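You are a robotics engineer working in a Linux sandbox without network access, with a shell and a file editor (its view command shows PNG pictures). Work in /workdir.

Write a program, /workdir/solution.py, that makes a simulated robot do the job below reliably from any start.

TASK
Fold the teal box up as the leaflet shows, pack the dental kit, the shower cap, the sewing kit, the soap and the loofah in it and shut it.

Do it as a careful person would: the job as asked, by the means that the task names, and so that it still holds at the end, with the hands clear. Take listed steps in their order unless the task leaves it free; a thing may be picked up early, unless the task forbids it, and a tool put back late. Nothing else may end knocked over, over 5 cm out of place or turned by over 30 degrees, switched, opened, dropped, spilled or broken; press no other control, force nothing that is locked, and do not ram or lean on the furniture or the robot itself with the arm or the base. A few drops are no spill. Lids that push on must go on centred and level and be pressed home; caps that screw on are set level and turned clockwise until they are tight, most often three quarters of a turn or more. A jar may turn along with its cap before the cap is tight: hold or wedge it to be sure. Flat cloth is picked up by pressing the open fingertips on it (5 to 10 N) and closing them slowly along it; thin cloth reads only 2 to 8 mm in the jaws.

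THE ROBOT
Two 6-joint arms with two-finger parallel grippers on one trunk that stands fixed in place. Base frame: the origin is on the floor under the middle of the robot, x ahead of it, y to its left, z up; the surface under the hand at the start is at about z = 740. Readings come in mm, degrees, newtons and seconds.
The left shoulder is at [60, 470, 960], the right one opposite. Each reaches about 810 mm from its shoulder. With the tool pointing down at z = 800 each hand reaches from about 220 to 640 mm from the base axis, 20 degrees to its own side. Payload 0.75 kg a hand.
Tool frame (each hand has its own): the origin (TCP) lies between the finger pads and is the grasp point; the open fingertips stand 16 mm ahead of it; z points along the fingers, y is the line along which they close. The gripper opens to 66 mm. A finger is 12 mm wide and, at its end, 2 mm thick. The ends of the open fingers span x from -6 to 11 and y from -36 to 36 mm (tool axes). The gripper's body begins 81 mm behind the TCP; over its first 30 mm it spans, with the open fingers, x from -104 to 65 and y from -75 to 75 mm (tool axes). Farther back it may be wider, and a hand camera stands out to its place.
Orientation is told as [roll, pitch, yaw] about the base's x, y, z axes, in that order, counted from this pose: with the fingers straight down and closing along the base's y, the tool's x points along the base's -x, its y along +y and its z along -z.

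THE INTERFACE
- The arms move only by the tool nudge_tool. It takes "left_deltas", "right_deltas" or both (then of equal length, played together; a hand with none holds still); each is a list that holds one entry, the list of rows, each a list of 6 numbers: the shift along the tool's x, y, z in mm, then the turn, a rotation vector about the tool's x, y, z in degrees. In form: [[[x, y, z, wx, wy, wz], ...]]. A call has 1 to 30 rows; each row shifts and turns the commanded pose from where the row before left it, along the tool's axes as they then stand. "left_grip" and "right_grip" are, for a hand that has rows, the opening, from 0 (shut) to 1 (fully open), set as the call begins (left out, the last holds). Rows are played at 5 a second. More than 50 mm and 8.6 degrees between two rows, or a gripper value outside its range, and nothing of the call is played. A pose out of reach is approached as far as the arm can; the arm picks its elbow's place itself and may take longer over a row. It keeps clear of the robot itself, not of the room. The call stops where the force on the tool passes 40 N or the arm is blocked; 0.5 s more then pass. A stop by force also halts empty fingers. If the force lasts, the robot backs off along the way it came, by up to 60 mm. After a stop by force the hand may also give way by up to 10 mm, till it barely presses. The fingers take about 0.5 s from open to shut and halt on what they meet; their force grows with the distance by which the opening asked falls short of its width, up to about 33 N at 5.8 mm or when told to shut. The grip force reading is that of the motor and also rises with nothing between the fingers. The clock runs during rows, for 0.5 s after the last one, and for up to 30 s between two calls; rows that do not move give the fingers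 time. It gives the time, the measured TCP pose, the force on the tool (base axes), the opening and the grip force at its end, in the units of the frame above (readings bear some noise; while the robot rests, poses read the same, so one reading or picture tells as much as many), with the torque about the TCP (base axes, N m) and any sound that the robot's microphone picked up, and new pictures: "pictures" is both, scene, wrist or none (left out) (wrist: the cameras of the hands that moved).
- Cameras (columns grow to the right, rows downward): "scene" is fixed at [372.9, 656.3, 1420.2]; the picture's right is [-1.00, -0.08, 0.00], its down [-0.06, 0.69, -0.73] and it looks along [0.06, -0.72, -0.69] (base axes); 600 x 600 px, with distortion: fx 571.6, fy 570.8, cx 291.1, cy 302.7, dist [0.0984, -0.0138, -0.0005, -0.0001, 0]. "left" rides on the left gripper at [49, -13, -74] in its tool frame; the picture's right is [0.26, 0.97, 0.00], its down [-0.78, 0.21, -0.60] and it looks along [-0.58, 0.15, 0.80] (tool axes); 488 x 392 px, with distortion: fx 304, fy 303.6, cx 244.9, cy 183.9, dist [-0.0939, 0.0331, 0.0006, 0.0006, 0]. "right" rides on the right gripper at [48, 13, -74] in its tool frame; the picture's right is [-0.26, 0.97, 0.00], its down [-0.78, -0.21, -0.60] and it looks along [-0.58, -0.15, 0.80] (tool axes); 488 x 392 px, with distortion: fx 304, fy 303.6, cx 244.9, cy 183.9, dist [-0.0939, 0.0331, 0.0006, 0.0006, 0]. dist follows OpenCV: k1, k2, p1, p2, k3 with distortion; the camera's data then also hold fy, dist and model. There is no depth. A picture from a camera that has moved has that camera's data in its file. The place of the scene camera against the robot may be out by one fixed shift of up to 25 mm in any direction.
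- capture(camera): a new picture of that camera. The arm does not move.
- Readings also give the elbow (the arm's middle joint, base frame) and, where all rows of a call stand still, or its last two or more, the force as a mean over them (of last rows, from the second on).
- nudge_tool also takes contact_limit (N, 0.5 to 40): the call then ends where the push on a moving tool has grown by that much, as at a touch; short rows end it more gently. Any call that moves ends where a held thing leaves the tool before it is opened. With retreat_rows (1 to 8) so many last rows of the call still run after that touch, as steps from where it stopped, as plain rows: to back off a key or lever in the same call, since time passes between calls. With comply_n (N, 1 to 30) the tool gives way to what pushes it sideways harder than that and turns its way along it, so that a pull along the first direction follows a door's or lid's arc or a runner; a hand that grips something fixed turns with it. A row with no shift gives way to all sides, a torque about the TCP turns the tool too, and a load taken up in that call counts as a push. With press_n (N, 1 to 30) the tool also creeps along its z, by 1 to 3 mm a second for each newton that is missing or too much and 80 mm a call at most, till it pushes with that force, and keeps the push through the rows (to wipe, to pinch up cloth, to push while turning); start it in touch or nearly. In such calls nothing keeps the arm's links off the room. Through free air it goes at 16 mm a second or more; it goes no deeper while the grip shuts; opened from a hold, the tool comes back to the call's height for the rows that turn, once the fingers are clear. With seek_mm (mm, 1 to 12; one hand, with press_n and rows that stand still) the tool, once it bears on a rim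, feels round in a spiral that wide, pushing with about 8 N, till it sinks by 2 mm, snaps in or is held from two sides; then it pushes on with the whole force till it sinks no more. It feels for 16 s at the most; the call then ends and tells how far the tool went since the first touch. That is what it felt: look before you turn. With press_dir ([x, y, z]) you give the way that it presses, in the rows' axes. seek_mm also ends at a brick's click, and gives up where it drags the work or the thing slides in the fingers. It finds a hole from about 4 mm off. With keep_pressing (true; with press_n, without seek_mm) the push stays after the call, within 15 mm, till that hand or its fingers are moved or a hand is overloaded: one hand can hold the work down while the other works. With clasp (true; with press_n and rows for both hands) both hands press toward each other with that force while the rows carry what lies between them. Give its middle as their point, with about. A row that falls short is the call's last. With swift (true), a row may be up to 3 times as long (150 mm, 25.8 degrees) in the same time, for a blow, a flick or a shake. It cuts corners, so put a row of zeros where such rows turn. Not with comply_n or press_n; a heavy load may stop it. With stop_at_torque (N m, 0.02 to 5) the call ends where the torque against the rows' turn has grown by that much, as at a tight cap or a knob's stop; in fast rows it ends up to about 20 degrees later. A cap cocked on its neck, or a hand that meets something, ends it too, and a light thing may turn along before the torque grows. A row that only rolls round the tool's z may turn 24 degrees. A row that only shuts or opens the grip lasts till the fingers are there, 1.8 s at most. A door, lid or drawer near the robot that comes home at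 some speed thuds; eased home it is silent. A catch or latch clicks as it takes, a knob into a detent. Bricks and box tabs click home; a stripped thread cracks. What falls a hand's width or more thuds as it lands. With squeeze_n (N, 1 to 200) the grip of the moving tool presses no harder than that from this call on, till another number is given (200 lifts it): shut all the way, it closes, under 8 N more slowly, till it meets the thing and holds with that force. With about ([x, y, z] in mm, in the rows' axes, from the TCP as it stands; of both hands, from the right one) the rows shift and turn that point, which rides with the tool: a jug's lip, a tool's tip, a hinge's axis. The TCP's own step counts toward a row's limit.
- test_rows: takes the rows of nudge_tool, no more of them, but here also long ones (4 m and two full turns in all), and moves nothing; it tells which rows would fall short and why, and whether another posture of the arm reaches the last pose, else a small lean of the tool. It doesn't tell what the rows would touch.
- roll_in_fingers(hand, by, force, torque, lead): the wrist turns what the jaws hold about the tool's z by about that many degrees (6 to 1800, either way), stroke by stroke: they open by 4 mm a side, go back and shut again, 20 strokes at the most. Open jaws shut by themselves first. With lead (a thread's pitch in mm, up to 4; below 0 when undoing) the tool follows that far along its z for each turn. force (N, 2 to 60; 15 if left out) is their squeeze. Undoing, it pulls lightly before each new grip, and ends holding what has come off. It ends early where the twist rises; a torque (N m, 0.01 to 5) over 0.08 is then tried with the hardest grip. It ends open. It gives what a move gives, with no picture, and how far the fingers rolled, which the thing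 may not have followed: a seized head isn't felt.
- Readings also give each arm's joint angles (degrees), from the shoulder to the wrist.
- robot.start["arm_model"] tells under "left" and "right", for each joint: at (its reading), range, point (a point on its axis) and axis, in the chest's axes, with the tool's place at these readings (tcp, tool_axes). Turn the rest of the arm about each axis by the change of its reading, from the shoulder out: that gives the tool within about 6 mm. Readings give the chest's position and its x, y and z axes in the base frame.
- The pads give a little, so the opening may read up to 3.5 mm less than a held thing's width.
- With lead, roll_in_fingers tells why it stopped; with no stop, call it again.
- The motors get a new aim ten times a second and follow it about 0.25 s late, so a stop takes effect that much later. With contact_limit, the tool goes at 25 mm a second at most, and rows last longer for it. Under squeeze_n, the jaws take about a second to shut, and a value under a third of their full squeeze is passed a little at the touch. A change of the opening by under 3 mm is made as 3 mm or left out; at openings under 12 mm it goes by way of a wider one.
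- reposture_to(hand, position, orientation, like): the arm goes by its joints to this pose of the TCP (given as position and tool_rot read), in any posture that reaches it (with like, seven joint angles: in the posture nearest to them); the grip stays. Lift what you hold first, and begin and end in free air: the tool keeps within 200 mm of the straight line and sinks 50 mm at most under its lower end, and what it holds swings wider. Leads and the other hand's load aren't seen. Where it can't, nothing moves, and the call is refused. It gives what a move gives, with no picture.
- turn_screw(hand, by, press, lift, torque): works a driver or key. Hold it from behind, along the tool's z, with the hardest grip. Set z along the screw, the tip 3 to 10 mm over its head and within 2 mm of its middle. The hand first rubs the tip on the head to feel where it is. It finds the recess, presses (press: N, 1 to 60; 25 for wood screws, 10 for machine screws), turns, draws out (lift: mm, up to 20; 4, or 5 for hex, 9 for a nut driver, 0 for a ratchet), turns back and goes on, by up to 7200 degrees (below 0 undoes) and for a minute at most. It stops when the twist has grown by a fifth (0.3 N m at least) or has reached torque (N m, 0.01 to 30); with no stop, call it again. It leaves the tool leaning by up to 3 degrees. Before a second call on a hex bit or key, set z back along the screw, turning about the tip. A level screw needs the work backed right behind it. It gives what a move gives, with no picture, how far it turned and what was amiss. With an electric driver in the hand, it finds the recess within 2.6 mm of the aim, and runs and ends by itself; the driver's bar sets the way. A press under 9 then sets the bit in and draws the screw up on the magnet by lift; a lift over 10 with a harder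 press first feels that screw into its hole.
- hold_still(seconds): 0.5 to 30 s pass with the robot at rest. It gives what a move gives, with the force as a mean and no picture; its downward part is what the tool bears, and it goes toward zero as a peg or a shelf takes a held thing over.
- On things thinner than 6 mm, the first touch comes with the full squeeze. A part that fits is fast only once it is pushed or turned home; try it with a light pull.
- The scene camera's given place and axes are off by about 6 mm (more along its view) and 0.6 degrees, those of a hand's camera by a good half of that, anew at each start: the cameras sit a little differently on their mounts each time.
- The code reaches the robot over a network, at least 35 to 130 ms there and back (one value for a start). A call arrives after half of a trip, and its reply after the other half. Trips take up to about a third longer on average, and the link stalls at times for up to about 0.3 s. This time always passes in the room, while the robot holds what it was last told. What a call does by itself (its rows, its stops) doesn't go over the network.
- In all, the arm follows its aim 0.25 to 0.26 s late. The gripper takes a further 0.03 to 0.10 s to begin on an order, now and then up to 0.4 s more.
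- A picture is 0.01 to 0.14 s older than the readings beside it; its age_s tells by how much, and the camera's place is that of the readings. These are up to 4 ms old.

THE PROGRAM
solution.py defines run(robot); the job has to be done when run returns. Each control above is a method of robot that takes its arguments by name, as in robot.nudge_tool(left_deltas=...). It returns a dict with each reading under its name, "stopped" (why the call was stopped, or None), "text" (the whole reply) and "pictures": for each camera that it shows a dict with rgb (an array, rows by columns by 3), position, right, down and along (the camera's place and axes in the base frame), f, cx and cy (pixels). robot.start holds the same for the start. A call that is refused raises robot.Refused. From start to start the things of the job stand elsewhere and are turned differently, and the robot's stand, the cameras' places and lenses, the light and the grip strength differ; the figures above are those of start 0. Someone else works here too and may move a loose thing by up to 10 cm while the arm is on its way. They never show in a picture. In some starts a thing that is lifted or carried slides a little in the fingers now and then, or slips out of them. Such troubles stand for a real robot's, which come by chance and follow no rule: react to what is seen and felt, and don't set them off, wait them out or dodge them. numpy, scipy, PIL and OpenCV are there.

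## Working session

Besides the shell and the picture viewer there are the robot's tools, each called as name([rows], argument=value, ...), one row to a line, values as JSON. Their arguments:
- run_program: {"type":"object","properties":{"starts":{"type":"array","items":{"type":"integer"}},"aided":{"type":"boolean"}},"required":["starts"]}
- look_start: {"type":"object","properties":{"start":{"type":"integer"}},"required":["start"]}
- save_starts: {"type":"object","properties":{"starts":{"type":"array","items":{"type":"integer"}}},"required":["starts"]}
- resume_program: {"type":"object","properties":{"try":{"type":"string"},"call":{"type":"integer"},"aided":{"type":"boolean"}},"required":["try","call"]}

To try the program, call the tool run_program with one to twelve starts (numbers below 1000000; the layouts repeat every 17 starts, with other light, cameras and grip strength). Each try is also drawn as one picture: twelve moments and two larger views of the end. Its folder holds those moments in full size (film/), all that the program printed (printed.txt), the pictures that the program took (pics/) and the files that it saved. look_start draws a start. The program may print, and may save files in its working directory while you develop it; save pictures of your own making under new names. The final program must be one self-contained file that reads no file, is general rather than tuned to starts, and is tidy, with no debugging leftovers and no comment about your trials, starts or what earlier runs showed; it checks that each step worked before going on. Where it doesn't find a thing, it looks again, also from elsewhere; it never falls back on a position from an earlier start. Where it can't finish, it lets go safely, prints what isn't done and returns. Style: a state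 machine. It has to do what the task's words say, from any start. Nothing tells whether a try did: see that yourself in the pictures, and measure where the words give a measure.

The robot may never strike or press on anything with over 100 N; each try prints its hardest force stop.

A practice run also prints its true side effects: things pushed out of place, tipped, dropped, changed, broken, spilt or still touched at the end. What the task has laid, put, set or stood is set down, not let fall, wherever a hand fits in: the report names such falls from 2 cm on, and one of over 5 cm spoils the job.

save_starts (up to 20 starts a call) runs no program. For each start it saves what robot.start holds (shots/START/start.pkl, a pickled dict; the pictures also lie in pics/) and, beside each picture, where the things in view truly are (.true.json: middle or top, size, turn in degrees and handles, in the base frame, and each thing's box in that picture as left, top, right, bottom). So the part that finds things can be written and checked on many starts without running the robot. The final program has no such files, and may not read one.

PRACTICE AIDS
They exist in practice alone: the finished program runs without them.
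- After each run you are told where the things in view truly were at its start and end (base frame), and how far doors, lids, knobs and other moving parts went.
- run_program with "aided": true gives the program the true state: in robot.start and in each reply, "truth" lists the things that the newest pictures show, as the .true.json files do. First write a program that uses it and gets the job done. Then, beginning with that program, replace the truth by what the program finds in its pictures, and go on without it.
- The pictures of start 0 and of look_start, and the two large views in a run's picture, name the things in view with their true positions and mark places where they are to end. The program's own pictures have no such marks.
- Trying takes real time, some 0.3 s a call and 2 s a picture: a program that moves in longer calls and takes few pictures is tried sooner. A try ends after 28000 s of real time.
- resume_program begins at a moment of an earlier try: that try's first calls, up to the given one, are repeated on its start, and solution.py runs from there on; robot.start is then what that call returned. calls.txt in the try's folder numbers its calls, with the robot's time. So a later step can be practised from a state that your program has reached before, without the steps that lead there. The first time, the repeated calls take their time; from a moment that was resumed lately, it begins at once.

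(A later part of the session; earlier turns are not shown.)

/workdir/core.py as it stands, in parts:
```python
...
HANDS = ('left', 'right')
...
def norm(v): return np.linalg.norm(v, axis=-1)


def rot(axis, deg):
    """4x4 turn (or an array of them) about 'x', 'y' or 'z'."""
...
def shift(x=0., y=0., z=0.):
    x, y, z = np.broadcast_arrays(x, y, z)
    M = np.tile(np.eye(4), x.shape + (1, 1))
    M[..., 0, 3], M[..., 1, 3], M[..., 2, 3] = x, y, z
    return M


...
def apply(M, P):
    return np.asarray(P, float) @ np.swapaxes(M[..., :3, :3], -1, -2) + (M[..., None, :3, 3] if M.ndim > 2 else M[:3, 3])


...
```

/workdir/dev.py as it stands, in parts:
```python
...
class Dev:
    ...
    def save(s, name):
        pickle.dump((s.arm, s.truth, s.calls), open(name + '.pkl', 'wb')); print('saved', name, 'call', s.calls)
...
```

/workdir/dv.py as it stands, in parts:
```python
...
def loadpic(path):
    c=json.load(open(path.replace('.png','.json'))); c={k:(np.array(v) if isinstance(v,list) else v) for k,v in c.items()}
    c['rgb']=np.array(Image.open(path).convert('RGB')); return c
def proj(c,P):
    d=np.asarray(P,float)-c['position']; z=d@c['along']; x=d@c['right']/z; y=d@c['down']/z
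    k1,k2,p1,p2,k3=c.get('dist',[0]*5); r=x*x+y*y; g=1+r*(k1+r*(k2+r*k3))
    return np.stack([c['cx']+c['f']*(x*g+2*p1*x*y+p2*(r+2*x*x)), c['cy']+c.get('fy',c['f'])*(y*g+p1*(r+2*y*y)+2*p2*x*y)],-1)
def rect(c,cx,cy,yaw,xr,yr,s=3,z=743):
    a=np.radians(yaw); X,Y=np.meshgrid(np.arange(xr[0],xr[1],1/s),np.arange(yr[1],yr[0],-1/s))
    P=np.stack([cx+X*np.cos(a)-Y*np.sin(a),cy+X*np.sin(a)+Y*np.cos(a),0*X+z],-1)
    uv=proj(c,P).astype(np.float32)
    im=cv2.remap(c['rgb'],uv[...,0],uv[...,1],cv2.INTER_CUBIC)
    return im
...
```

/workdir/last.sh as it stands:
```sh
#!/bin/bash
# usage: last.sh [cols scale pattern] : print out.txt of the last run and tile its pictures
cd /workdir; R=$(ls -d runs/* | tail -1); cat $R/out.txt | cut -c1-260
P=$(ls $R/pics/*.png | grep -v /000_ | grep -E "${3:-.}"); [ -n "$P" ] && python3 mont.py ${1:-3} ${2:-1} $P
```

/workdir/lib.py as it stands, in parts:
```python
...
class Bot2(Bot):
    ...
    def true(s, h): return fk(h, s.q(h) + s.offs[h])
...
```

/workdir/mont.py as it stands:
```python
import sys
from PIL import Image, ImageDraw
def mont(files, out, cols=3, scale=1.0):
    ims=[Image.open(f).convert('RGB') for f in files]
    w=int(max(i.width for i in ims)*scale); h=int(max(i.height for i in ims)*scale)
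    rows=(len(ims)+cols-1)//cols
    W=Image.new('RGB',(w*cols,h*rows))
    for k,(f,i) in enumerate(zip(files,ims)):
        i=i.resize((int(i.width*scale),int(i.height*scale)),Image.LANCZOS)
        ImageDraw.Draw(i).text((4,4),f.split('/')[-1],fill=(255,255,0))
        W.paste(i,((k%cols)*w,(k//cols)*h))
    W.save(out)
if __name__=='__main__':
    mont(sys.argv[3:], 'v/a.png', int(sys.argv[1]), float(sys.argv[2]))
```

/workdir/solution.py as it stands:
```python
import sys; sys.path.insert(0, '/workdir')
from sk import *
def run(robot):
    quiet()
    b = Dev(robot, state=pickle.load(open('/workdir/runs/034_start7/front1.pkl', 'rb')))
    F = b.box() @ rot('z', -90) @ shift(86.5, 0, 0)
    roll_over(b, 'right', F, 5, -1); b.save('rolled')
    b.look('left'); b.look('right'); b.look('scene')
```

resume_program(try="runs/034_start7", call=77, aided=true)

```text
start 7: the program crashed; ended at 179 s after 10 calls; force stops 0; side effects: welcome is still touched; welcome front is still touched; welcome inner is still touched; picture: runs/035_start7/film.png
truly, at the start (base frame, mm): teal box middle [379.0, 50.0, 741.0], turned 11.0 degrees; dental kit middle [334.0, -379.0, 758.0], turned 101.0 degrees; teal box inside top [379.0, 52.0, 743.0], turned 11.0 degrees; shower cap middle [424.0, -411.0, 758.0], turned 101.0 degrees; sewing kit middle [406.0, -317.0, 756.0], turned 101.0 degrees; soap middle [510.0, -395.0, 757.0], turned 101.0 degrees; loofah middle [492.0, -300.0, 759.0], turned 101.0 degrees; teal box left front ear middle [277.0, -85.0, 741.0], turned to -0.0 degrees (shut 90.0, open 0.0); teal box left side middle [255.0, 25.0, 741.0], turned to 0.0 degrees (shut 90.0, open 0.0); teal box front wall middle [402.0, -60.0, 741.0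], turned to -0.0 degrees (shut 90.0, open 0.0); teal box wall top middle [407.0, -88.0, 741.0], turned to -0.0 degrees (shut 90.0, open 0.0); teal box inner wall middle [413.0, -116.0, 741.0], turned to -0.0 degrees (shut 90.0, open 0.0); teal box left back ear middle [233.0, 135.0, 741.0], turned to 0.0 degrees (shut 90.0, open 0.0); teal box back wall middle [357.0, 160.0, 741.0], turned to -0.0 degrees (shut 90.0, open 0.0); teal box right front ear middle [526.0, -35.0, 741.0], turned to -0.0 degrees (shut 90.0, open 0.0); teal box right side middle [504.0, 75.0, 741.0], turned to 0.0 degrees (shut 90.0, open 0.0)
truly, at the end (base frame, mm): teal box middle [378.0, 55.0, 741.0], turned 13.0 degrees; dental kit middle [334.0, -379.0, 758.0], turned 101.0 degrees; teal box inside top [378.0, 56.0, 743.0], turned 13.0 degrees; shower cap middle [424.0, -411.0, 758.0], turned 101.0 degrees; soap middle [510.0, -395.0, 757.0], turned 101.0 degrees; loofah middle [492.0, -300.0, 759.0], turned 101.0 degrees; teal box inner wall middle [394.0, -16.0, 768.0], turned to 8.0 degrees (shut 90.0, open 0.0); teal box wall top middle [399.0, -34.0, 790.0], turned to 140.0 degrees (shut 90.0, open 0.0); teal box front wall middle [398.0, -33.0, 767.0], turned to 81.9 degrees (shut 90.0, open 0.0); teal box back wall middle [352.0, 164.0, 742.0], turned to 0.0 degrees (shut 90.0, open 0.0); teal box right front ear middle [494.0, 25.0, 768.0], turned to 164.0 degrees (shut 90.0, open 0.0); teal box left front ear middle [287.0, -23.0, 768.0], turned to 163.9 degrees (shut 90.0, open 0.0); teal box right side middle [489.0, 81.0, 764.0], turned to 61.7 degrees (shut 90.0, open 0.0); teal box right back ear middle [464.0, 189.0, 764.0], turned to -1.0 degrees (shut 90.0, open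 0.0); teal box left side middle [267.0, 29.0, 764.0], turned to 61.3 degrees (shut 90.0, open 0.0); teal box left back ear middle [242.0, 138.0, 764.0], turned to -0.0 degrees (shut 90.0, open 0.0)
truly, parts that move: teal box left front ear turns from 90 (shut) to 0 (open) degrees: -0 at the start, -0 to 172 on the way, 163.9 at the end; teal box left side turns from 90 (shut) to 0 (open) degrees: 0 at the start, 0 to 64.3 on the way, 61.3 at the end; teal box front wall turns from 90 (shut) to 0 (open) degrees: -0 at the start, -0 to 109.7 on the way, 81.9 at the end; teal box wall top turns from 90 (shut) to 0 (open) degrees: -0 at the start, -0 to 140 on the way, 140 at the end; teal box inner wall turns from 90 (shut) to 0 (open) degrees: -0 at the start, -0 to 11.8 on the way, 8 at the end; teal box left back ear turns from 90 (shut) to 0 (open) degrees: 0 at the start, 0 to 0 on the way, -0 at the end; teal box back wall turns from 90 (shut) to 0 (open) degrees: -0 at the start, -0 to -0 on the way, 0 at the end; teal box right front ear turns from 90 (shut) to 0 (open) degrees: -0 at the start, -0 to 172 on the way, 164 at the end
Traceback (most recent call last):
  File "solution.py", line 7, in run
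    roll_over(b, 'right', F, 5, -1); b.save('rolled')
    ~~~~~~~~~^^^^^^^^^^^^^^^^^^^^^^
  File "/workdir/sk.py", line 87, in roll_over
    work(b, h, [pad(F, -3.4, 0, w, 0, roll, 0, MID, flip)], [0, 0, 0], least=4, grips={h: g}); b.show('pinch', h, F)
    ~~~~^^^^^^^^^^^^^^^^^^^^^^^^^^^^^^^^^^^^^^^^^^^^^^^^^^^^^^^^^^^^^^^^^^^^^^^^^^^^^^^^^^^^^
  File "/workdir/sk.py", line 17, in work
    return b.move(paths, loads, **kw)
           ~~~~~~^^^^^^^^^^^^^^^^^^^^
  File "/workdir/dev.py", line 55, in move
    raise Blocked(r['stopped'])
core.Blocked: stopped in row 4 (right hand): the held thing left the tool; the commanded pose is now the measured one
```

```bash
cd /workdir && ./last.sh 3 0.8
```

```text
   arrive r [ 1.5 -0.8 -0.3] [0.1 0.1 4.4]
over r [75.8 -0.3 79.5] [10.  -0.2 79.4] e [-1.2 -0.2 -0.6] F [ 8 -7  0] g 65.8 0.1 378,55,741/13/0 iw=4 wt=4 fw=90 rfe=91 lfe=91 rs=68 rbe=-1 ls=64
over r [38.5  0.3 74.8] [-26.5  -0.   74.7] e [-0.   0.2  0.8] F [ 12 -11   3] g 65.0 0.0 378,55,741/13/0 iw=9 wt=12 fw=107 lfe=140 rs=67 rfe=149 rbe=-1 ls=63
over r [26.4  0.2 58.8] [-39.4  -0.1  59.2] e [-2.5 -0.   1. ] F [ 7 -7  8] g 65.8 0.1 378,55,741/13/0 wt=49 iw=12 fw=108 lfe=145 rfe=149 rs=64 rbe=-1 ls=62
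over r [25.2 -0.6 44.6] [-40.8  -0.2  44.8] e [-2.8 -0.5  0.7] F [-3  3  9] g 66.0 0.1 378,55,741/13/0 wt=81 fw=110 iw=10 lfe=162 rfe=162 rs=62 rbe=-1 ls=62
over r [30.3  0.2 34.2] [-35.7  -0.   34.2] e [-3.7 -0.   4.2] F [-8  4 12] g 66.0 0.0 378,55,741/13/0 wt=109 fw=109 iw=7 lfe=172 rfe=172 rs=62 rbe=-1 ls=61
saved over call 83
pinch r [15.8  1.1 26.8] [-29.2   1.   26.9] e [-3.3  1.   2.8] F [ 7 -8  4] g 45.0 0.3 378,55,741/13/0 wt=130 iw=7 fw=83 rfe=162 lfe=162 rs=61 rbe=-1 ls=61
   >> stopped in row 4 (right hand): the held thing left the tool; the commanded pose is now the measured one
```

View /workdir/v/a.png

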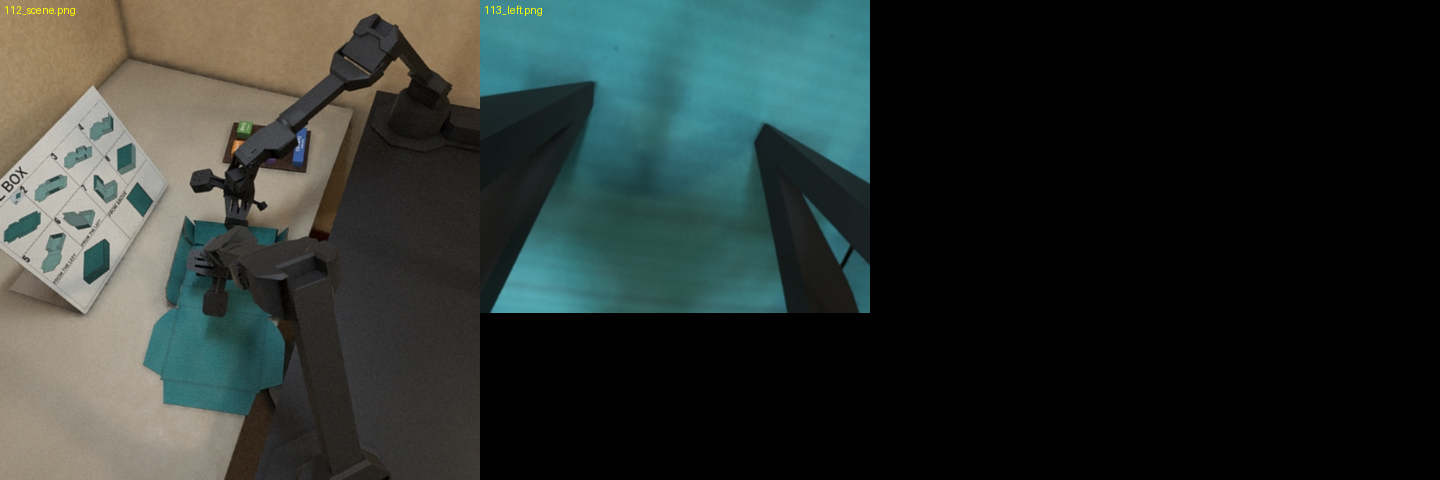

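```bash
cd /workdir
cat top.py; python3 -c "
import pickle; L=pickle.load(open('layouts.pkl','rb')); print(type(L), L[2])"
```

```text
from lib import *
from dv import *
from scipy.optimize import least_squares
import itertools
from an2 import half
out={}
def corners(t):
    c=np.array(t['centre']); s=np.array(t['size'])/2
    return np.array([c+rot('z',t['yaw'])@(s*k) for k in itertools.product((-1,1),repeat=3)])
ims=[]
for s in range(17):
    c=loadpic(f'shots/{s}/pics/000_scene.png')
    th=json.load(open(f'shots/{s}/pics/000_scene.true.json'))['things']
    al={}
    for cam in ('left','right','scene'):
        for t in json.load(open(f'shots/{s}/pics/000_{cam}.true.json'))['things']: al[t['name']]=t
    its=[t for t in th if 'box' in t and t['name'] in ('dental kit','soap','loofah','shower cap','sewing kit','teal box','sundries board')]
    def res(x):
        cc=dict(c,position=c['position']+x); r=[]
        for t in its:
            u=proj(cc,corners(t)); r+=list(np.r_[u.min(0),u.max(0)]-t['box'])
        return np.r_[r,x/20]
    f=least_squares(res,np.zeros(3),loss='cauchy',f_scale=2); c['position']=c['position']+f.x
    items={k:t for k,t in al.items() if k in ('dental kit','soap','loofah','shower cap','sewing kit')}
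    print(s,f.x,'items',len(items),'dist',[int(min(np.linalg.norm(np.array(t['centre'][:2])-SH[h][:2]) for h in SH)) for t in items.values()], 'dk',al.get('dental kit',{}).get('centre'),al.get('dental kit',{}).get('yaw'),al.get('sundries board',{}).get('centre'))
    xr=(0,900); yr=(-300,700); k=.42
    if s in (0,1,4,7,15): yr=(-500,500)
    im=rect(c,0,0,0,xr,yr,k,741).copy()
    P=lambda x,y:(int((x-xr[0])*k),int((yr[1]-y)*k))
    for x in range(0,900,100):
        for y in range(-500,701,100): cv2.drawMarker(im,P(x,y),(255,0,0) if y else (255,255,0),0,4)
    b=al['teal box']; B=T([*b['centre'][:2],0],rot('z',b['yaw']))
    for m in (1,-1): cv2.polylines(im,[np.array([P(*ap(B,[m*x,y,0])[:2]) for x,y in half])],False,(0,255,0),1)
    cv2.putText(im,str(s),(5,15),0,.6,(255,255,255),2)
    ims.append(im); out[s]=(c['position'],al)
pickle.dump(out,open('layouts.pkl','wb'))
sel=[2,3,5,6,8,9,10,11,12,13,14,16]
Image.fromarray(np.vstack([np.hstack([ims[j] for j in sel[i:i+4]]) for i in (0,4,8)])).save('v/a.png')
<class 'dict'> (array([  12.89238919,  200.5086858 , 1732.55853408]), {'teal box': {'name': 'teal box', 'centre': [274.0, 194.0, 741.0], 'size': [203.0, 173.0, 3.0], 'yaw': 43.0, 'tilt': 0, 'foot_top_z': [740.0, 743.0], 'box': [205, 324, 367, 450]}, 'dental kit': {'name': 'dental kit', 'centre': [569.0, 12.0, 758.0], 'size': [150.0, 28.0, 20.0], 'yaw': -25.0, 'tilt': 0, 'foot_top_z': [748.0, 768.0], 'box': [363, 196, 398, 257]}, 'teal box inside': {'name': 'teal box inside', 'top': [273.0, 196.0, 743.0], 'size': [176.0, 136.0], 'yaw': 43.0}, 'shower cap': {'name': 'shower cap', 'centre': [490.0, -42.0, 758.0], 'size': [50.0, 46.0, 20.0], 'yaw': -25.0, 'tilt': 0, 'foot_top_z': [748.0, 768.0], 'box': [400, 252, 431, 289]}, 'sewing kit': {'name': 'sewing kit', 'centre':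 [577.0, -82.0, 756.0], 'size': [56.0, 40.0, 17.0], 'yaw': -25.0, 'tilt': 0, 'foot_top_z': [748.0, 765.0], 'box': [413, 209, 444, 245]}, 'soap': {'name': 'soap', 'centre': [453.0, -122.0, 757.0], 'size': [54.0, 40.0, 19.0], 'yaw': -25.0, 'tilt': 0, 'foot_top_z': [748.0, 767.0], 'box': [445, 269, 469, 306]}, 'loofah': {'name': 'loofah', 'centre': [540.0, -162.0, 759.0], 'size': [56.0, 38.0, 22.0], 'yaw': -25.0, 'tilt': 0, 'foot_top_z': [748.0, 770.0], 'box': [464, 224, 493, 253]}, 'teal box front wall': {'name': 'teal box front wall', 'centre': [350.0, 112.0, 741.0], 'moves': 'turns', 'axis': [-0.74, -0.68, 0.0], 'pivot': [333.0, 131.0, 741.0], 'now': -0.0, 'shut_open': [90.0, 0.0], 'box': [279, 310, 388, 404]}, 'teal box wall top': {'name': 'teal box wall top', 'centre': [370.0, 91.0, 741.0], 'moves': 'turns', 'axis': [-0.74, -0.68, 0.0], 'pivot': [367.0, 93.0, 741.0], 'now': -0.0, 'shut_open': [90.0, 0.0], 'box': [305, 304, 388, 380]}, 'teal box left front ear': {'name': 'teal box left front ear', 'centre': [257.0, 26.0, 741.0], 'handles': [[280.0, 16.0, 741.0]], 'moves': 'turns', 'axis': [-0.74, -0.68, 0.0], 'pivot': [237.0, 47.0, 741.0], 'now': -0.0, 'shut_open': [90.0, 0.0], 'box': [367, 381, 407, 426]}, 'teal box inner wall': {'name': 'teal box inner wall', 'centre': [389.0, 70.0, 741.0], 'handles': [[401.0, 57.0, 741.0]], 'moves': 'turns', 'axis': [-0.74, -0.68, 0.0], 'pivot': [372.0, 88.0, 741.0], 'now': -0.0, 'shut_open': [90.0, 0.0], 'box': [306, 294, 406, 379]}, 'teal box right front ear': {'name': 'teal box right front ear', 'centre': [444.0, 198.0, 741.0], 'handles': [[456.0, 178.0, 741.0]], 'moves': 'turns', 'axis': [-0.74, -0.68, 0.0], 'pivot': [424.0, 220.0, 741.0], 'now': -0.0, 'shut_open': [90.0, 0.0], 'box': [261, 298, 287, 324]}, 'teal box left side':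 {'name': 'teal box left side', 'centre': [181.0, 108.0, 741.0], 'moves': 'turns', 'axis': [-0.68, 0.74, 0.0], 'pivot': [200.0, 126.0, 741.0], 'now': 0.0, 'shut_open': [90.0, 0.0], 'box': [328, 405, 389, 446]}, 'sundries board': {'name': 'sundries board', 'centre': [530.0, -71.0, 744.0], 'size': [180.0, 240.0, 8.0], 'yaw': -25.0, 'tilt': 0, 'foot_top_z': [740.0, 748.0], 'box': [358, 193, 503, 319]}, 'teal box right side': {'name': 'teal box right side', 'centre': [368.0, 281.0, 741.0], 'moves': 'turns', 'axis': [0.68, -0.74, 0.0], 'pivot': [349.0, 263.0, 741.0], 'now': 0.0, 'shut_open': [90.0, 0.0], 'box': [186, 310, 277, 392]}, 'teal box back wall': {'name': 'teal box back wall', 'centre': [198.0, 277.0, 741.0], 'moves': 'turns', 'axis': [0.74, 0.68, 0.0], 'pivot': [215.0, 258.0, 741.0], 'now': -0.0, 'shut_open': [90.0, 0.0], 'box': [181, 393, 260, 452]}})
```

View /workdir/v/all1.png

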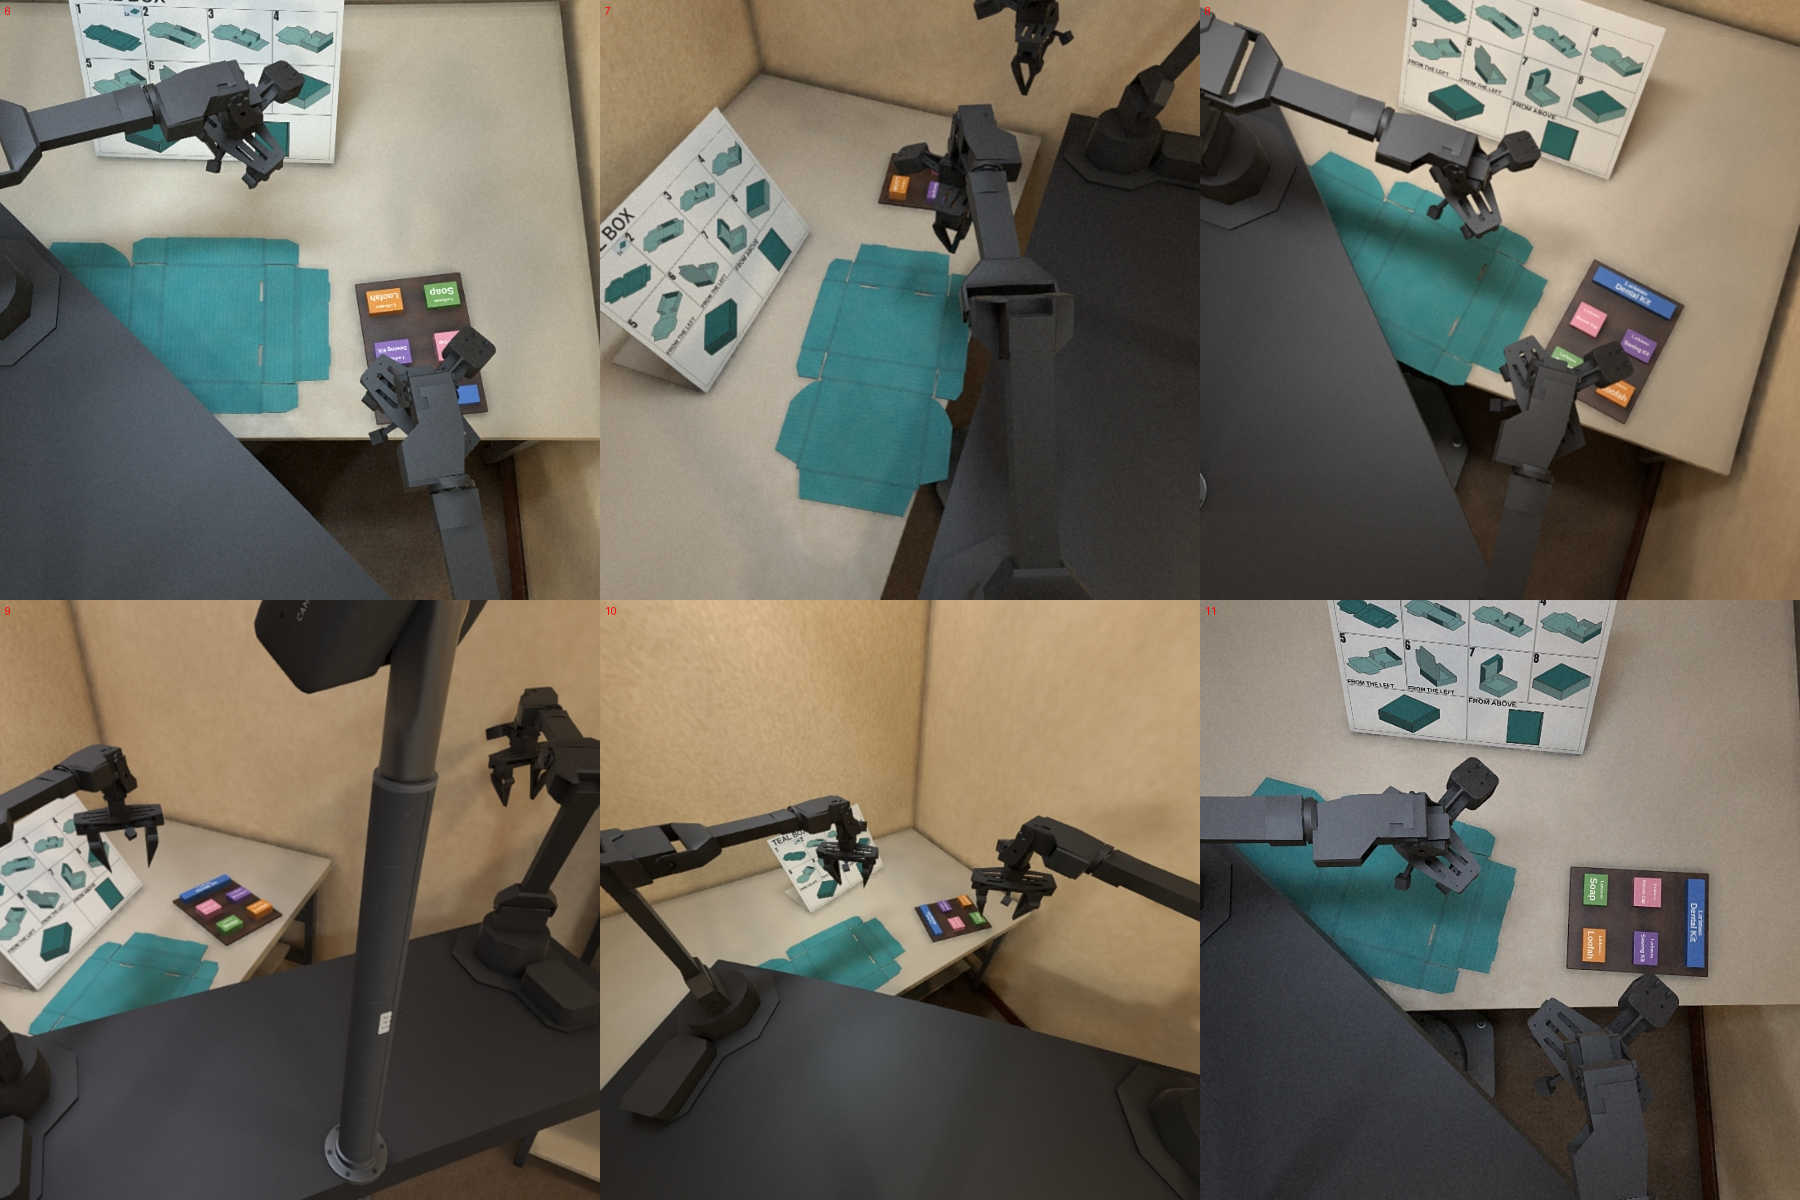

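```bash
cd /workdir
cat runs/020_start*/solution.py; cat runs/020_start*/out.txt | cut -c1-200
```

```text
import sys; sys.path.insert(0, '/workdir')
from lib import *
def run(robot):
    quiet()
    b = Bot2(robot, OFFS[7]); h = 'left'; L = 51.5; d = 11
    b.anchor('right', T([330, -330, 950], E(0, 0, 30)))
    b.anchor('left', T([400, 200, 950], E(0, 0, -60)))
    def tool(u, w, lean, width):
        R = rot('y', -lean) @ frame([0, 0, -1], [1, 0, 0])
        return F @ T([u, 0, w], R) @ T([0, width / 2, -16])
    def push(bias, V, width): return [*(F[:3, :3] @ [-bias, 0, -V]), 0, -width / 2, 16]
    def edge(th):
        c, s = np.cos(np.radians(th)), np.sin(np.radians(th))
        return np.array([d + L * c + 1.5 * s, L * s - 1.5 * c - 1.5])
    def ang(): return b.truth['right side']['now']
    for k, (ths, N) in enumerate((((8, 14, 17, 19), 11), ((12, 20, 30, 40, 50, 58), 12))):
        F = b.box() @ T([101.5, 45, 0]); th0 = ang()
        b.to(h, tool(-d, 30, -2.5, 66), grip=1, free=k == 0); b.settle(h, n=5); b.show('', h, F)
        b.to(h, tool(-d, 10, -2.5, 66), mm=5); b.to(h, tool(-d, 3, -2.5, 66), mm=2)
        b.to(h, tool(-d, 3, -2.5, 66), n=2, push=push(0, 8, 66))
        b.to(h, tool(-d, 3, -2.5, 66), n=3, push=push(2, 24, 66)); b.show('press', h, F)
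        e = edge(th0); a = e @ [np.sin(np.radians(2.5)), np.cos(np.radians(2.5))]
        b.to(h, tool(-d, 3, -2.5, e[0] - 2), n=6, grip=0, squeeze_n=N, push=push(3, 24, e[0])); b.show('close', h, F)
        for th in ths:
            e = edge(th); r = np.hypot(*e); lean = np.degrees(np.arctan2(e[1], e[0]) - np.arcsin(a / r)); w = np.sqrt(r * r - a * a) - 2
            b.to(h, tool(-d, 3, lean, w), deg=2, push=push(3, 24, w)); b.show('th%d' % th, h, F)
            if b.r[h + '_gripper_width'] < 30: break
        b.look('left')
        b.to(h, tool(-d, 3, lean, 66), n=3, grip=1, push=push(0, 10, 66)); b.show('open', h, F)
        b.to(h, tool(-d, 3, lean, 66), n=2, push=push(0, 0, 66))
        b.to(h, tool(-d, 8, lean, 66), tool(-d, 30, 0, 66), mm=8); b.show('up', h, F)
    F = b.box() @ T([101.5, 45, 0]); d = 4
    b.to(h, tool(-d, 10, 0, 66), mm=5); b.to(h, tool(-d, 3, 0, 66), mm=2)
    b.to(h, tool(-d, 3, 0, 66), n=2, push=push(0, 12, 66), squeeze_n=200); b.show('press', h, F)
    for w in (50, 45, 40, 35, 30, 25, 20, 16, 12):
        b.to(h, tool(-d, 3, 0, w), n=3, grip=w / 66, push=push(0, 12, w)); b.show('w%d' % w, h, F)
    b.look('left')
    b.to(h, tool(-d, 3, 0, 3), n=4, grip=0, squeeze_n=15, push=push(0, 8, 3)); b.show('shut', h, F)
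    for lean in (8, 16, 22):
        b.to(h, tool(-d, 3, lean, 3), deg=3); b.show('lean%d' % lean, h, F)
    b.look('left'); b.look('scene')
    b.to(h, tool(-d, 3, 8, 3), deg=3); b.show('back', h, F)
    b.to(h, tool(-d - 12, 8, 8, 30), n=3, grip=30 / 66, push=push(0, 0, 30)); b.show('open', h, F)
    b.to(h, tool(-d - 20, 90, 0, 30), mm=15); b.show('up', h, F)
    b.take(robot.hold_still(seconds=20)); b.look('left'); b.show('', h, F)
 l tips [-13.    3.2  28.6] [52.9  3.2 25.2] err [-1.8  3.  -1.7] F [ 0.6 -0.3 -3.2] g 66.0 0.1 ([379.0, 50.0, 741.0], 11.0, 0) {}
press l tips [-10.2   0.2   2.7] [55.2  0.1  0.1] err [ 0.4  0.2 -0.1] F [ 1.3  0.6 30.4] g 65.5 0.0 ([379.0, 50.0, 741.0], 11.0, 0) {}
close l tips [-11.4   1.6   2.9] [47.6  1.7  0.3] err [-1.1  1.6 -0.1] F [ 7.6 -6.3 19.4] g 59.0 10.7 ([377.0, 51.0, 741.0], 12.0, 0) {}
th8 l tips [-11.5   1.6   3. ] [47.2  1.7  6.8] err [-1.2  1.6 -0.3] F [ 7.8 -6.9 20.1] g 58.8 10.4 ([377.0, 51.0, 741.0], 12.0, 0) {'rs': 7.6}
th14 l tips [-11.5   1.8   3.1] [46.3  1.8 12. ] err [-1.2  1.9 -0.2] F [ 7.5 -7.6 19.8] g 58.5 10.4 ([377.0, 51.0, 741.0], 12.0, 0) {'rs': 13.4}
th17 l tips [-11.6   1.8   3.3] [45.6  1.8 14.4] err [-1.2  1.7 -0.1] F [ 7.3 -6.7 20.7] g 58.2 9.7 ([377.0, 51.0, 741.0], 12.0, 0) {'rs': 16.1}
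th19 l tips [-11.7   1.8   3.1] [44.8  2.  16. ] err [-1.4  1.8 -0.3] F [ 7.2 -7.  20.5] g 58.0 9.5 ([377.0, 51.0, 741.0], 12.0, 0) {'rs': 18.1}
open l tips [-12.5   2.1   4.1] [51.8  1.6 19. ] err [-1.4  1.8  1. ] F [-6.5  8.9  2.5] g 66.0 0.1 ([376.0, 51.0, 741.0], 12.0, 0) {'rs': 2.2}
up l tips [-10.9   1.1  30.4] [55.1  0.7 30.6] err [0.  0.8 0.5] F [-7.4  9.3  1.7] g 66.0 0.1 ([376.0, 51.0, 742.0], 12.0, 0) {'rs': 2.2}
 l tips [-10.8   0.8  30.5] [55.1  0.6 27.3] err [0.2 0.7 0.3] F [-2.3  3.8  1.1] g 66.0 0.0 ([376.0, 51.0, 742.0], 12.0, 0) {'rs': 2.2}
press l tips [-11.6   1.2   2.5] [54.3  1.  -0.3] err [-0.6  1.  -0.5] F [ 5.5 -4.3 32.9] g 66.0 0.1 ([376.0, 51.0, 741.0], 12.0, 0) {'rs': 2.2}
close l tips [-11.8   1.6   3. ] [48.6  1.3  0.4] err [-0.9  1.4 -0. ] F [ 8.6 -8.7 19.1] g 60.5 12.9 ([375.0, 50.0, 741.0], 12.0, 0) {'rs': 2.4}
th12 l tips [-12.    1.5   2.9] [47.8  1.3  8.3] err [-0.9  1.4 -0.3] F [ 7.6 -6.1 20.7] g 60.0 11.3 ([375.0, 50.0, 741.0], 12.0, 0) {'rs': 11.7}
th20 l tips [-12.3   1.6   3.2] [46.   1.4 15.4] err [-1.2  1.5  0. ] F [ 8.3 -8.8 19.5] g 59.5 10.8 ([375.0, 50.0, 741.0], 12.0, 0) {'rs': 19.9}
th30 l tips [-12.4   1.4   3.5] [42.9  1.1 23.4] err [-1.1  1.3  0.2] F [ 7.5 -7.6 20.3] g 58.8 11.0 ([375.0, 50.0, 741.0], 12.0, 0) {'rs': 29.6}
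th40 l tips [-6.3  2.6  4.2] [35.3  2.8 27. ] err [ 0.3  2.6 -1.4] F [ 6.5 -6.6 18.6] g 47.5 9.1 ([369.0, 50.0, 741.0], 12.0, 0) {'rs': 31.0}
th50 l tips [-7.   2.2  4.5] [31.   2.3 33. ] err [ 0.8  2.3 -1.3] F [ 5.  -3.2 18. ] g 47.5 11.9 ([369.0, 50.0, 741.0], 12.0, 0) {'rs': 38.9}
th58 l tips [-7.3  2.1  4.6] [26.5  2.2 37.6] err [ 1.   2.1 -1.2] F [ 2.8 -0.6 30.2] g 47.2 12.2 ([369.0, 50.0, 741.0], 12.0, 0) {'rs': 46.2}
open l tips [-7.8  2.7  4.3] [37.8  1.8 49.9] err [2.4 2.2 0.8] F [-0.5  2.5  6.3] g 64.5 0.0 ([368.0, 51.0, 741.0], 12.0, 0) {'rs': 18.1}
up l tips [-10.5   2.1  30.4] [55.5  2.  30.5] err [0.5 2.1 0.5] F [-7.   9.1  2.3] g 66.0 0.0 ([367.0, 50.0, 742.0], 12.0, 0) {'rs': 18.1}
press l tips [-3.7  0.8  3.1] [62.3  0.7  3.1] err [0.3 0.7 0.1] F [-1.3  1.9 20.4] g 66.0 0.0 ([367.0, 50.0, 741.0], 12.0, 0) {'rs': 18.1}
w50 l tips [-1.5  0.9  3. ] [48.7  0.9  3.3] err [2.5 1.  0.2] F [ 7.6 -9.3  7.3] g 50.2 1.0 ([369.0, 51.0, 741.0], 12.0, 0) {'rs': 18.8}
w45 l tips [-0.3  1.5  3. ] [46.7  1.7  3.2] err [4.6 1.7 0.1] F [ 9.1 -9.9  6.9] g 47.0 4.3 ([367.0, 51.0, 741.0], 12.0, 0) {'rs': 19.3}
w40 l tips [0.1 2.4 4.2] [43.6  2.7  4.6] err [5.7 2.7 1.4] F [ 9.9 -9.3  8.9] g 43.5 6.4 ([364.0, 52.0, 741.0], 12.0, 0) {'rs': 20.8}
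w35 l tips [2.5 2.7 6.4] [40.7  3.3  6.7] err [8.  3.1 3.6] F [ 9.2 -9.4  9.4] g 38.2 6.7 ([362.0, 52.0, 741.0], 12.0, 0) {'rs': 23.3}
w30 l tips [4.6 3.1 8.3] [38.6  3.6  8.7] err [10.4  3.6  5.5] F [ 9.6 -8.8 10.4] g 34.0 8.5 ([361.0, 53.0, 741.0], 12.0, 0) {'rs': 26.3}
w25 l tips [5.3 3.4 9.4] [37.1  4.1  9.8] err [12.4  4.   6.6] F [ 7.2 -4.4 10.5] g 31.8 14.7 ([360.0, 52.0, 741.0], 12.0, 0) {'rs': 27.8}
w20 l tips [ 6.6  3.7 11.7] [34.8  4.3 12.2] err [14.4  4.2  9. ] F [ 9.7 -7.7 12.9] g 28.2 17.6 ([359.0, 53.0, 741.0], 12.0, 0) {'rs': 30.8}
w16 l tips [ 5.8  4.  11.8] [34.   4.6 12.3] err [15.6  4.6  9.1] F [11.2 -8.  13.1] g 28.2 17.7 ([358.0, 53.0, 741.0], 12.0, 0) {'rs': 30.9}
w12 l tips [ 4.3  4.6 11.7] [32.3  5.2 12.2] err [16.   5.2  9. ] F [10.2 -7.9 12.9] g 28.0 17.7 ([356.0, 53.0, 741.0], 12.0, 0) {'rs': 31.0}
shut l tips [ 0.6  5.  12.5] [27.8  5.6 12.9] err [16.5  5.5  9.7] F [0.9 2.7 7.7] g 27.2 11.4 ([352.0, 53.0, 742.0], 12.0, 0) {'rs': 32.0}
lean8 l tips [-1.5  4.2 14.8] [25.2  4.8 18.8] err [14.2  4.7 13.6] F [ 5.4 -1.6 15.3] g 27.0 11.9 ([351.0, 52.0, 741.0], 12.0, 0) {'rs': 39.7}
lean16 l tips [-3.1  3.3 16.4] [22.8  3.8 24.1] err [12.2  3.7 16.8] F [ 0.6  2.1 20.5] g 27.0 12.6 ([352.0, 52.0, 741.0], 12.0, 0) {'rs': 47.7}
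lean22 l tips [-3.7  1.1 17.4] [21.2  1.5 28. ] err [11.1  1.5 19.1] F [-1.9  3.2 24.7] g 27.0 12.2 ([353.0, 50.0, 741.0], 11.0, 0) {'rs': 53.9}
back l tips [-0.4  1.  14.5] [26.2  1.2 19. ] err [15.   1.5 13.5] F [-0.8  6.3 21.4] g 27.0 12.4 ([353.0, 50.0, 741.0], 11.0, 0) {'rs': 40.2}
open l tips [-7.8  3.  11.6] [23.9  3.4 16.2] err [9.1 3.2 3.8] F [ 4.2 -4.6 -1.7] g 32.0 3.8 ([346.0, 50.0, 741.0], 12.0, 0) {'rs': 32.2}
up l tips [-23.2   1.5  87.3] [ 6.8  1.2 87.2] err [ 0.8  1.2 -2.7] F [ 0.4 -0.3 -4. ] g 30.0 0.0 ([334.0, 47.0, 742.0], 11.0, 0) {'rs': 24.0}
 l tips [-23.4   1.5  87.4] [ 6.6  1.2 87.3] err [ 0.7  1.3 -2.6] F [ 0.4 -0.7 -4.7] g 30.0 0.1 ([334.0, 47.0, 742.0], 11.0, 0) {'rs': 24.0}
```

```bash
cd /workdir
cat > an8.py <<'E'
from dv import *
from core import *
import glob
L=pickle.load(open('layouts.pkl','rb'))
ims=[]
for s,(x,y,a) in {6:(571,509,-47),12:(629,454,-48),14:(624,440,-29),7:(721,97,-88)}.items():
    c=loadpic(f'shots/{s}/pics/000_scene.png'); c['position']=L[s][0]
    U,V=np.meshgrid(np.arange(-240,240),np.arange(310,-30,-1))
    F=shift(x,y,740)@rot('z',a)@shift(y=-96.5)@rot('x',70)
    uv=proj(c,apply(F,np.stack([U,V,0*U],-1))).astype(np.float32)
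    im=cv2.remap(c['rgb'],uv[...,0],uv[...,1],cv2.INTER_CUBIC)
    for u in range(-200,201,50):
        for v in range(0,301,50): cv2.drawMarker(im,(u+240,310-v),(255,0,0),0,5)
    ims.append(im)
Image.fromarray(np.vstack([np.hstack(ims[:2]),np.hstack(ims[2:])])).save('v/a.png')
for s in range(17):
    for f in glob.glob(f'shots/{s}/pics/*.true.json'):
        for t in json.load(open(f))['things']:
            if 'leaflet' in t['name']: print(s,t)
E
python3 an8.py
```

```text
6 {'name': 'welcome box leaflet', 'centre': [571.0, 509.0, 873.0], 'size': [420.0, 193.0, 265.0], 'yaw': -47.0, 'tilt': 0, 'foot_top_z': [740.0, 1005.0], 'box': [67, -10, 345, 164]}
6 {'name': 'welcome box leaflet', 'centre': [571.0, 509.0, 873.0], 'size': [420.0, 193.0, 265.0], 'yaw': -47.0, 'tilt': 0, 'foot_top_z': [740.0, 1005.0]}
6 {'name': 'welcome box leaflet', 'centre': [571.0, 509.0, 873.0], 'size': [420.0, 193.0, 265.0], 'yaw': -47.0, 'tilt': 0, 'foot_top_z': [740.0, 1005.0], 'box': [188, 42, 508, 399]}
12 {'name': 'welcome box leaflet', 'centre': [629.0, 454.0, 873.0], 'size': [420.0, 193.0, 265.0], 'yaw': -48.0, 'tilt': 0, 'foot_top_z': [740.0, 1005.0], 'box': [290, -14, 608, 299]}
12 {'name': 'welcome box leaflet', 'centre': [629.0, 454.0, 873.0], 'size': [420.0, 193.0, 265.0], 'yaw': -48.0, 'tilt': 0, 'foot_top_z': [740.0, 1005.0]}
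12 {'name': 'welcome box leaflet', 'centre': [629.0, 454.0, 873.0], 'size': [420.0, 193.0, 265.0], 'yaw': -48.0, 'tilt': 0, 'foot_top_z': [740.0, 1005.0], 'box': [115, 112, 510, 398]}
14 {'name': 'welcome box leaflet', 'centre': [624.0, 440.0, 873.0], 'size': [420.0, 193.0, 265.0], 'yaw': -29.0, 'tilt': 0, 'foot_top_z': [740.0, 1005.0], 'box': [-22, 136, 132, 465]}
14 {'name': 'welcome box leaflet', 'centre': [624.0, 440.0, 873.0], 'size': [420.0, 193.0, 265.0], 'yaw': -29.0, 'tilt': 0, 'foot_top_z': [740.0, 1005.0]}
14 {'name': 'welcome box leaflet', 'centre': [624.0, 440.0, 873.0], 'size': [420.0, 193.0, 265.0], 'yaw': -29.0, 'tilt': 0, 'foot_top_z': [740.0, 1005.0], 'box': [192, 50, 509, 400]}
```

View /workdir/v/a.png

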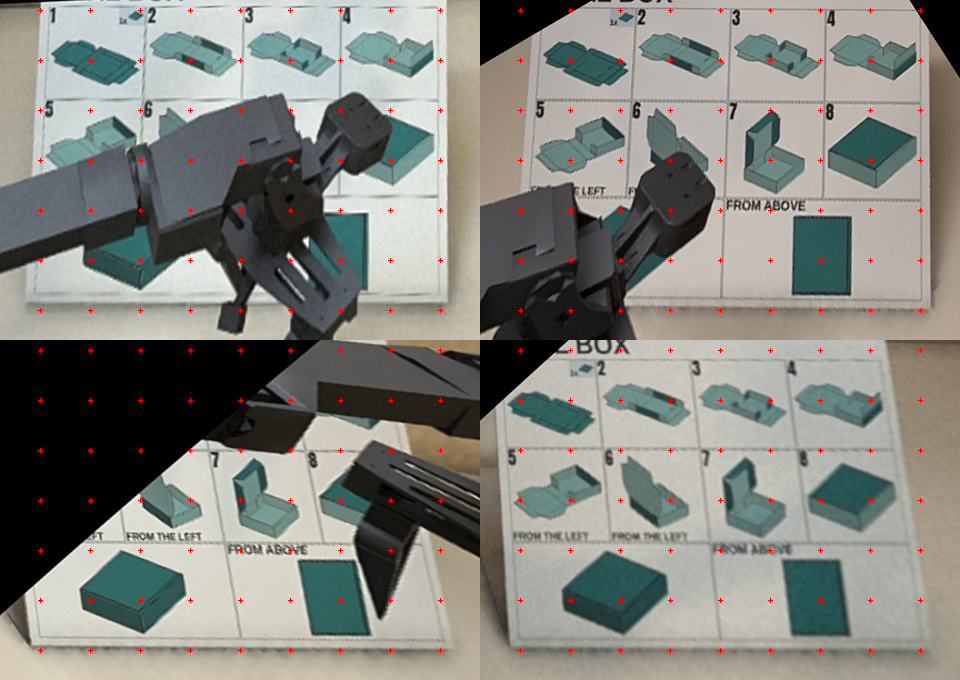

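```bash
cd /workdir && sed -i "s/rot('x',70)/rot('x',60)/; /^for s in range(17)/,\$d" an8.py && python3 an8.py
```

```text
(no output)
```

View /workdir/v/a.png

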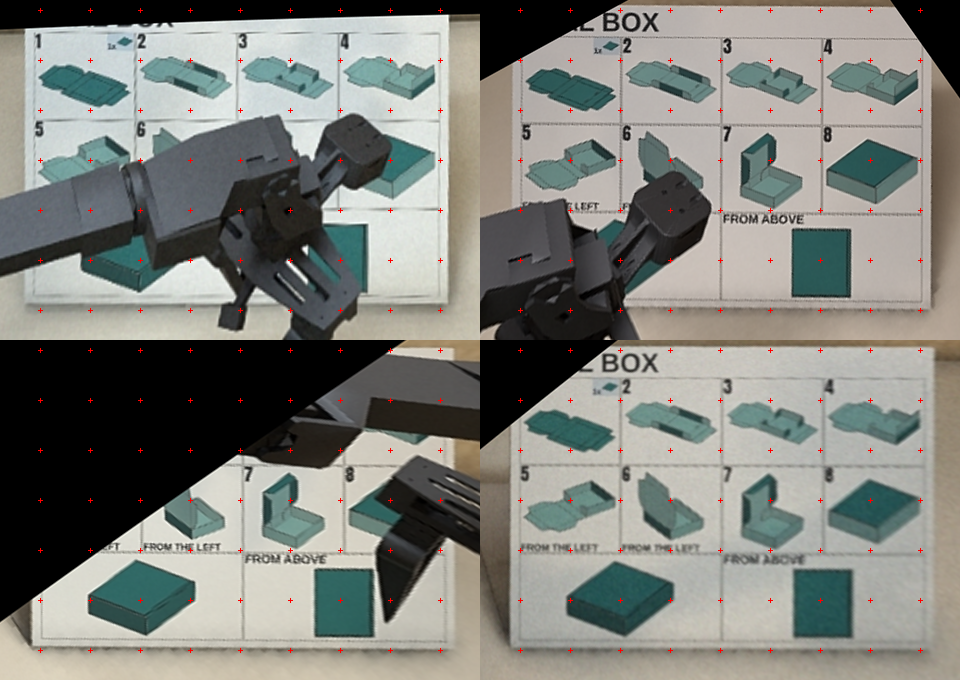

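```bash
cd /workdir && cat > an9.py <<'E'
from dv import *
from core import *
from an2 import half
L=pickle.load(open('layouts.pkl','rb'))
def sample(c,img,P):
    uv=proj(c,P); d=P-c['position']; z=d@c['along']; ok=(z>.5*norm(d))&(uv>=0).all(-1)&(uv[...,0]<img.shape[1]-1)&(uv[...,1]<img.shape[0]-1)
    uv=np.where(ok[...,None],uv,0).astype(int); return img[uv[...,1],uv[...,0]]*ok
T=np.array([(-101,50),(-125,50),(-80,50),(101,30),(101,65),(-152,140),(-52,130),(52,125),(152,150),(-152,222),(-52,228),(52,226),(152,228)])
W=np.array([(-185,30),(-185,70),(0,30),(0,70),(40,45),(180,30),(180,70),(-100,112),(0,140),(100,150),(-100,192),(0,195),(100,192),(100,280),(170,280)])
face=shift(y=-96.5)@rot('x',60)
T,W=[apply(face,np.c_[p,0*p[:,0]]) for p in (T,W)]
out={}; ims=[]
for s in range(17):
    c=loadpic(f'shots/{s}/pics/000_scene.png'); c['position']=L[s][0]; al=L[s][1]
    cams=[c]+[loadpic(f'shots/{s}/pics/000_{h}.png') for h in HANDS]
    def score(G,blur,cams):
        M=shift(G[:,0],G[:,1],740)@rot('z',G[:,2]); sc=0
        for c in cams:
            R,Gc,B=np.moveaxis(c['rgb'].astype(np.float32),-1,0); teal=((np.minimum(Gc,B+10)-R)/(Gc+20)>.1).astype(np.float32); white=((np.minimum(R,B)>90)*(1-teal)).astype(np.float32)
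            teal,white=[cv2.GaussianBlur(i,(0,0),blur) for i in (teal,white)]
            sc=sc+sample(c,teal-.3*white,apply(M,T)).mean(1)*2+sample(c,.2*white-2*teal,apply(M,W)).mean(1)
        return sc
    G=np.array(list(itertools.product(range(400,900,15),range(-200,700,15),range(-120,0,5))),float)
    g=G[score(G,3,cams[:1]).argmax()]; G=g+np.array(list(itertools.product(range(-15,16,3),range(-15,16,3),range(-5,6))))
    sc=score(G,2,cams[:1]); g=G[sc.argmax()]; out[s]=g; print(s,g,round(sc.max(),2),al.get('sundries board',{}).get('centre'),al.get('sundries board',{}).get('yaw'),al.get('soap',{}).get('yaw'))
    xr=(0,900); yr=(-300,700); k=.33
    if s in (0,1,4,7,15): yr=(-500,500)
    im=rect(c,0,0,0,xr,yr,k,741).copy()
    P=lambda x,y:(int((x-xr[0])*k),int((yr[1]-y)*k))
    for x in range(0,900,100):
        for y in range(-500,701,100): cv2.drawMarker(im,P(x,y),(255,0,0) if y else (255,255,0),0,3)
    cv2.polylines(im,[np.array([P(*p[:2]) for p in apply(shift(*g[:2])@rot('z',g[2]),[(-210,-96,0),(210,-96,0),(210,96,0),(-210,96,0)])])],True,(255,0,255),1)
    cv2.putText(im,str(s),(5,15),0,.6,(255,255,255),2); ims.append(im)
pickle.dump(out,open('leaflets.pkl','wb'))
ims.append(0*ims[0])
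Image.fromarray(np.vstack([np.hstack(ims[i:i+6]) for i in (0,6,12)])).save('v/a.png')
E
time python3 an9.py 2>&1 | tail -17
```

```text
0 [ 667.   43. -105.] 2.2 [359.0, -322.0, 744.0] 85.0 85.0
1 [ 670.   70. -100.] 2.2 [309.0, -355.0, 744.0] 158.0 158.0
2 [556. 445. -55.] 2.2 [530.0, -71.0, 744.0] -25.0 -25.0
3 [604. 361. -38.] 2.2 None None -136.0
4 [769.  22. -97.] 2.17 [501.0, -302.0, 744.0] -2.0 -2.0
5 [550. 460. -40.] 2.19 [542.0, -89.0, 744.0] -137.0 -137.0
6 [571. 514. -48.] 1.57 [501.0, -42.0, 744.0] 142.0 142.0
7 [721.  97. -88.] 2.2 None None 101.0
8 [595. 427. -46.] 2.2 None None -54.0
9 [613. 415. -36.] 1.95 None None -68.0
10 [703. 484. -26.] 1.32 None None 31.0
11 [667. 391. -52.] 2.17 None None -139.0
12 [631. 448. -46.] 1.68 None None 133.0
13 [538. 457. -46.] 2.15 None None -32.0
14 [610. 439. -32.] 1.4 None None -19.0
15 [817. -11. -89.] 2.2 None None -118.0
16 [460. 535. -42.] 1.72 [551.0, -56.0, 744.0] -68.0 -68.0
real	0m5.080s
user	0m4.709s
sys	0m0.479s
```

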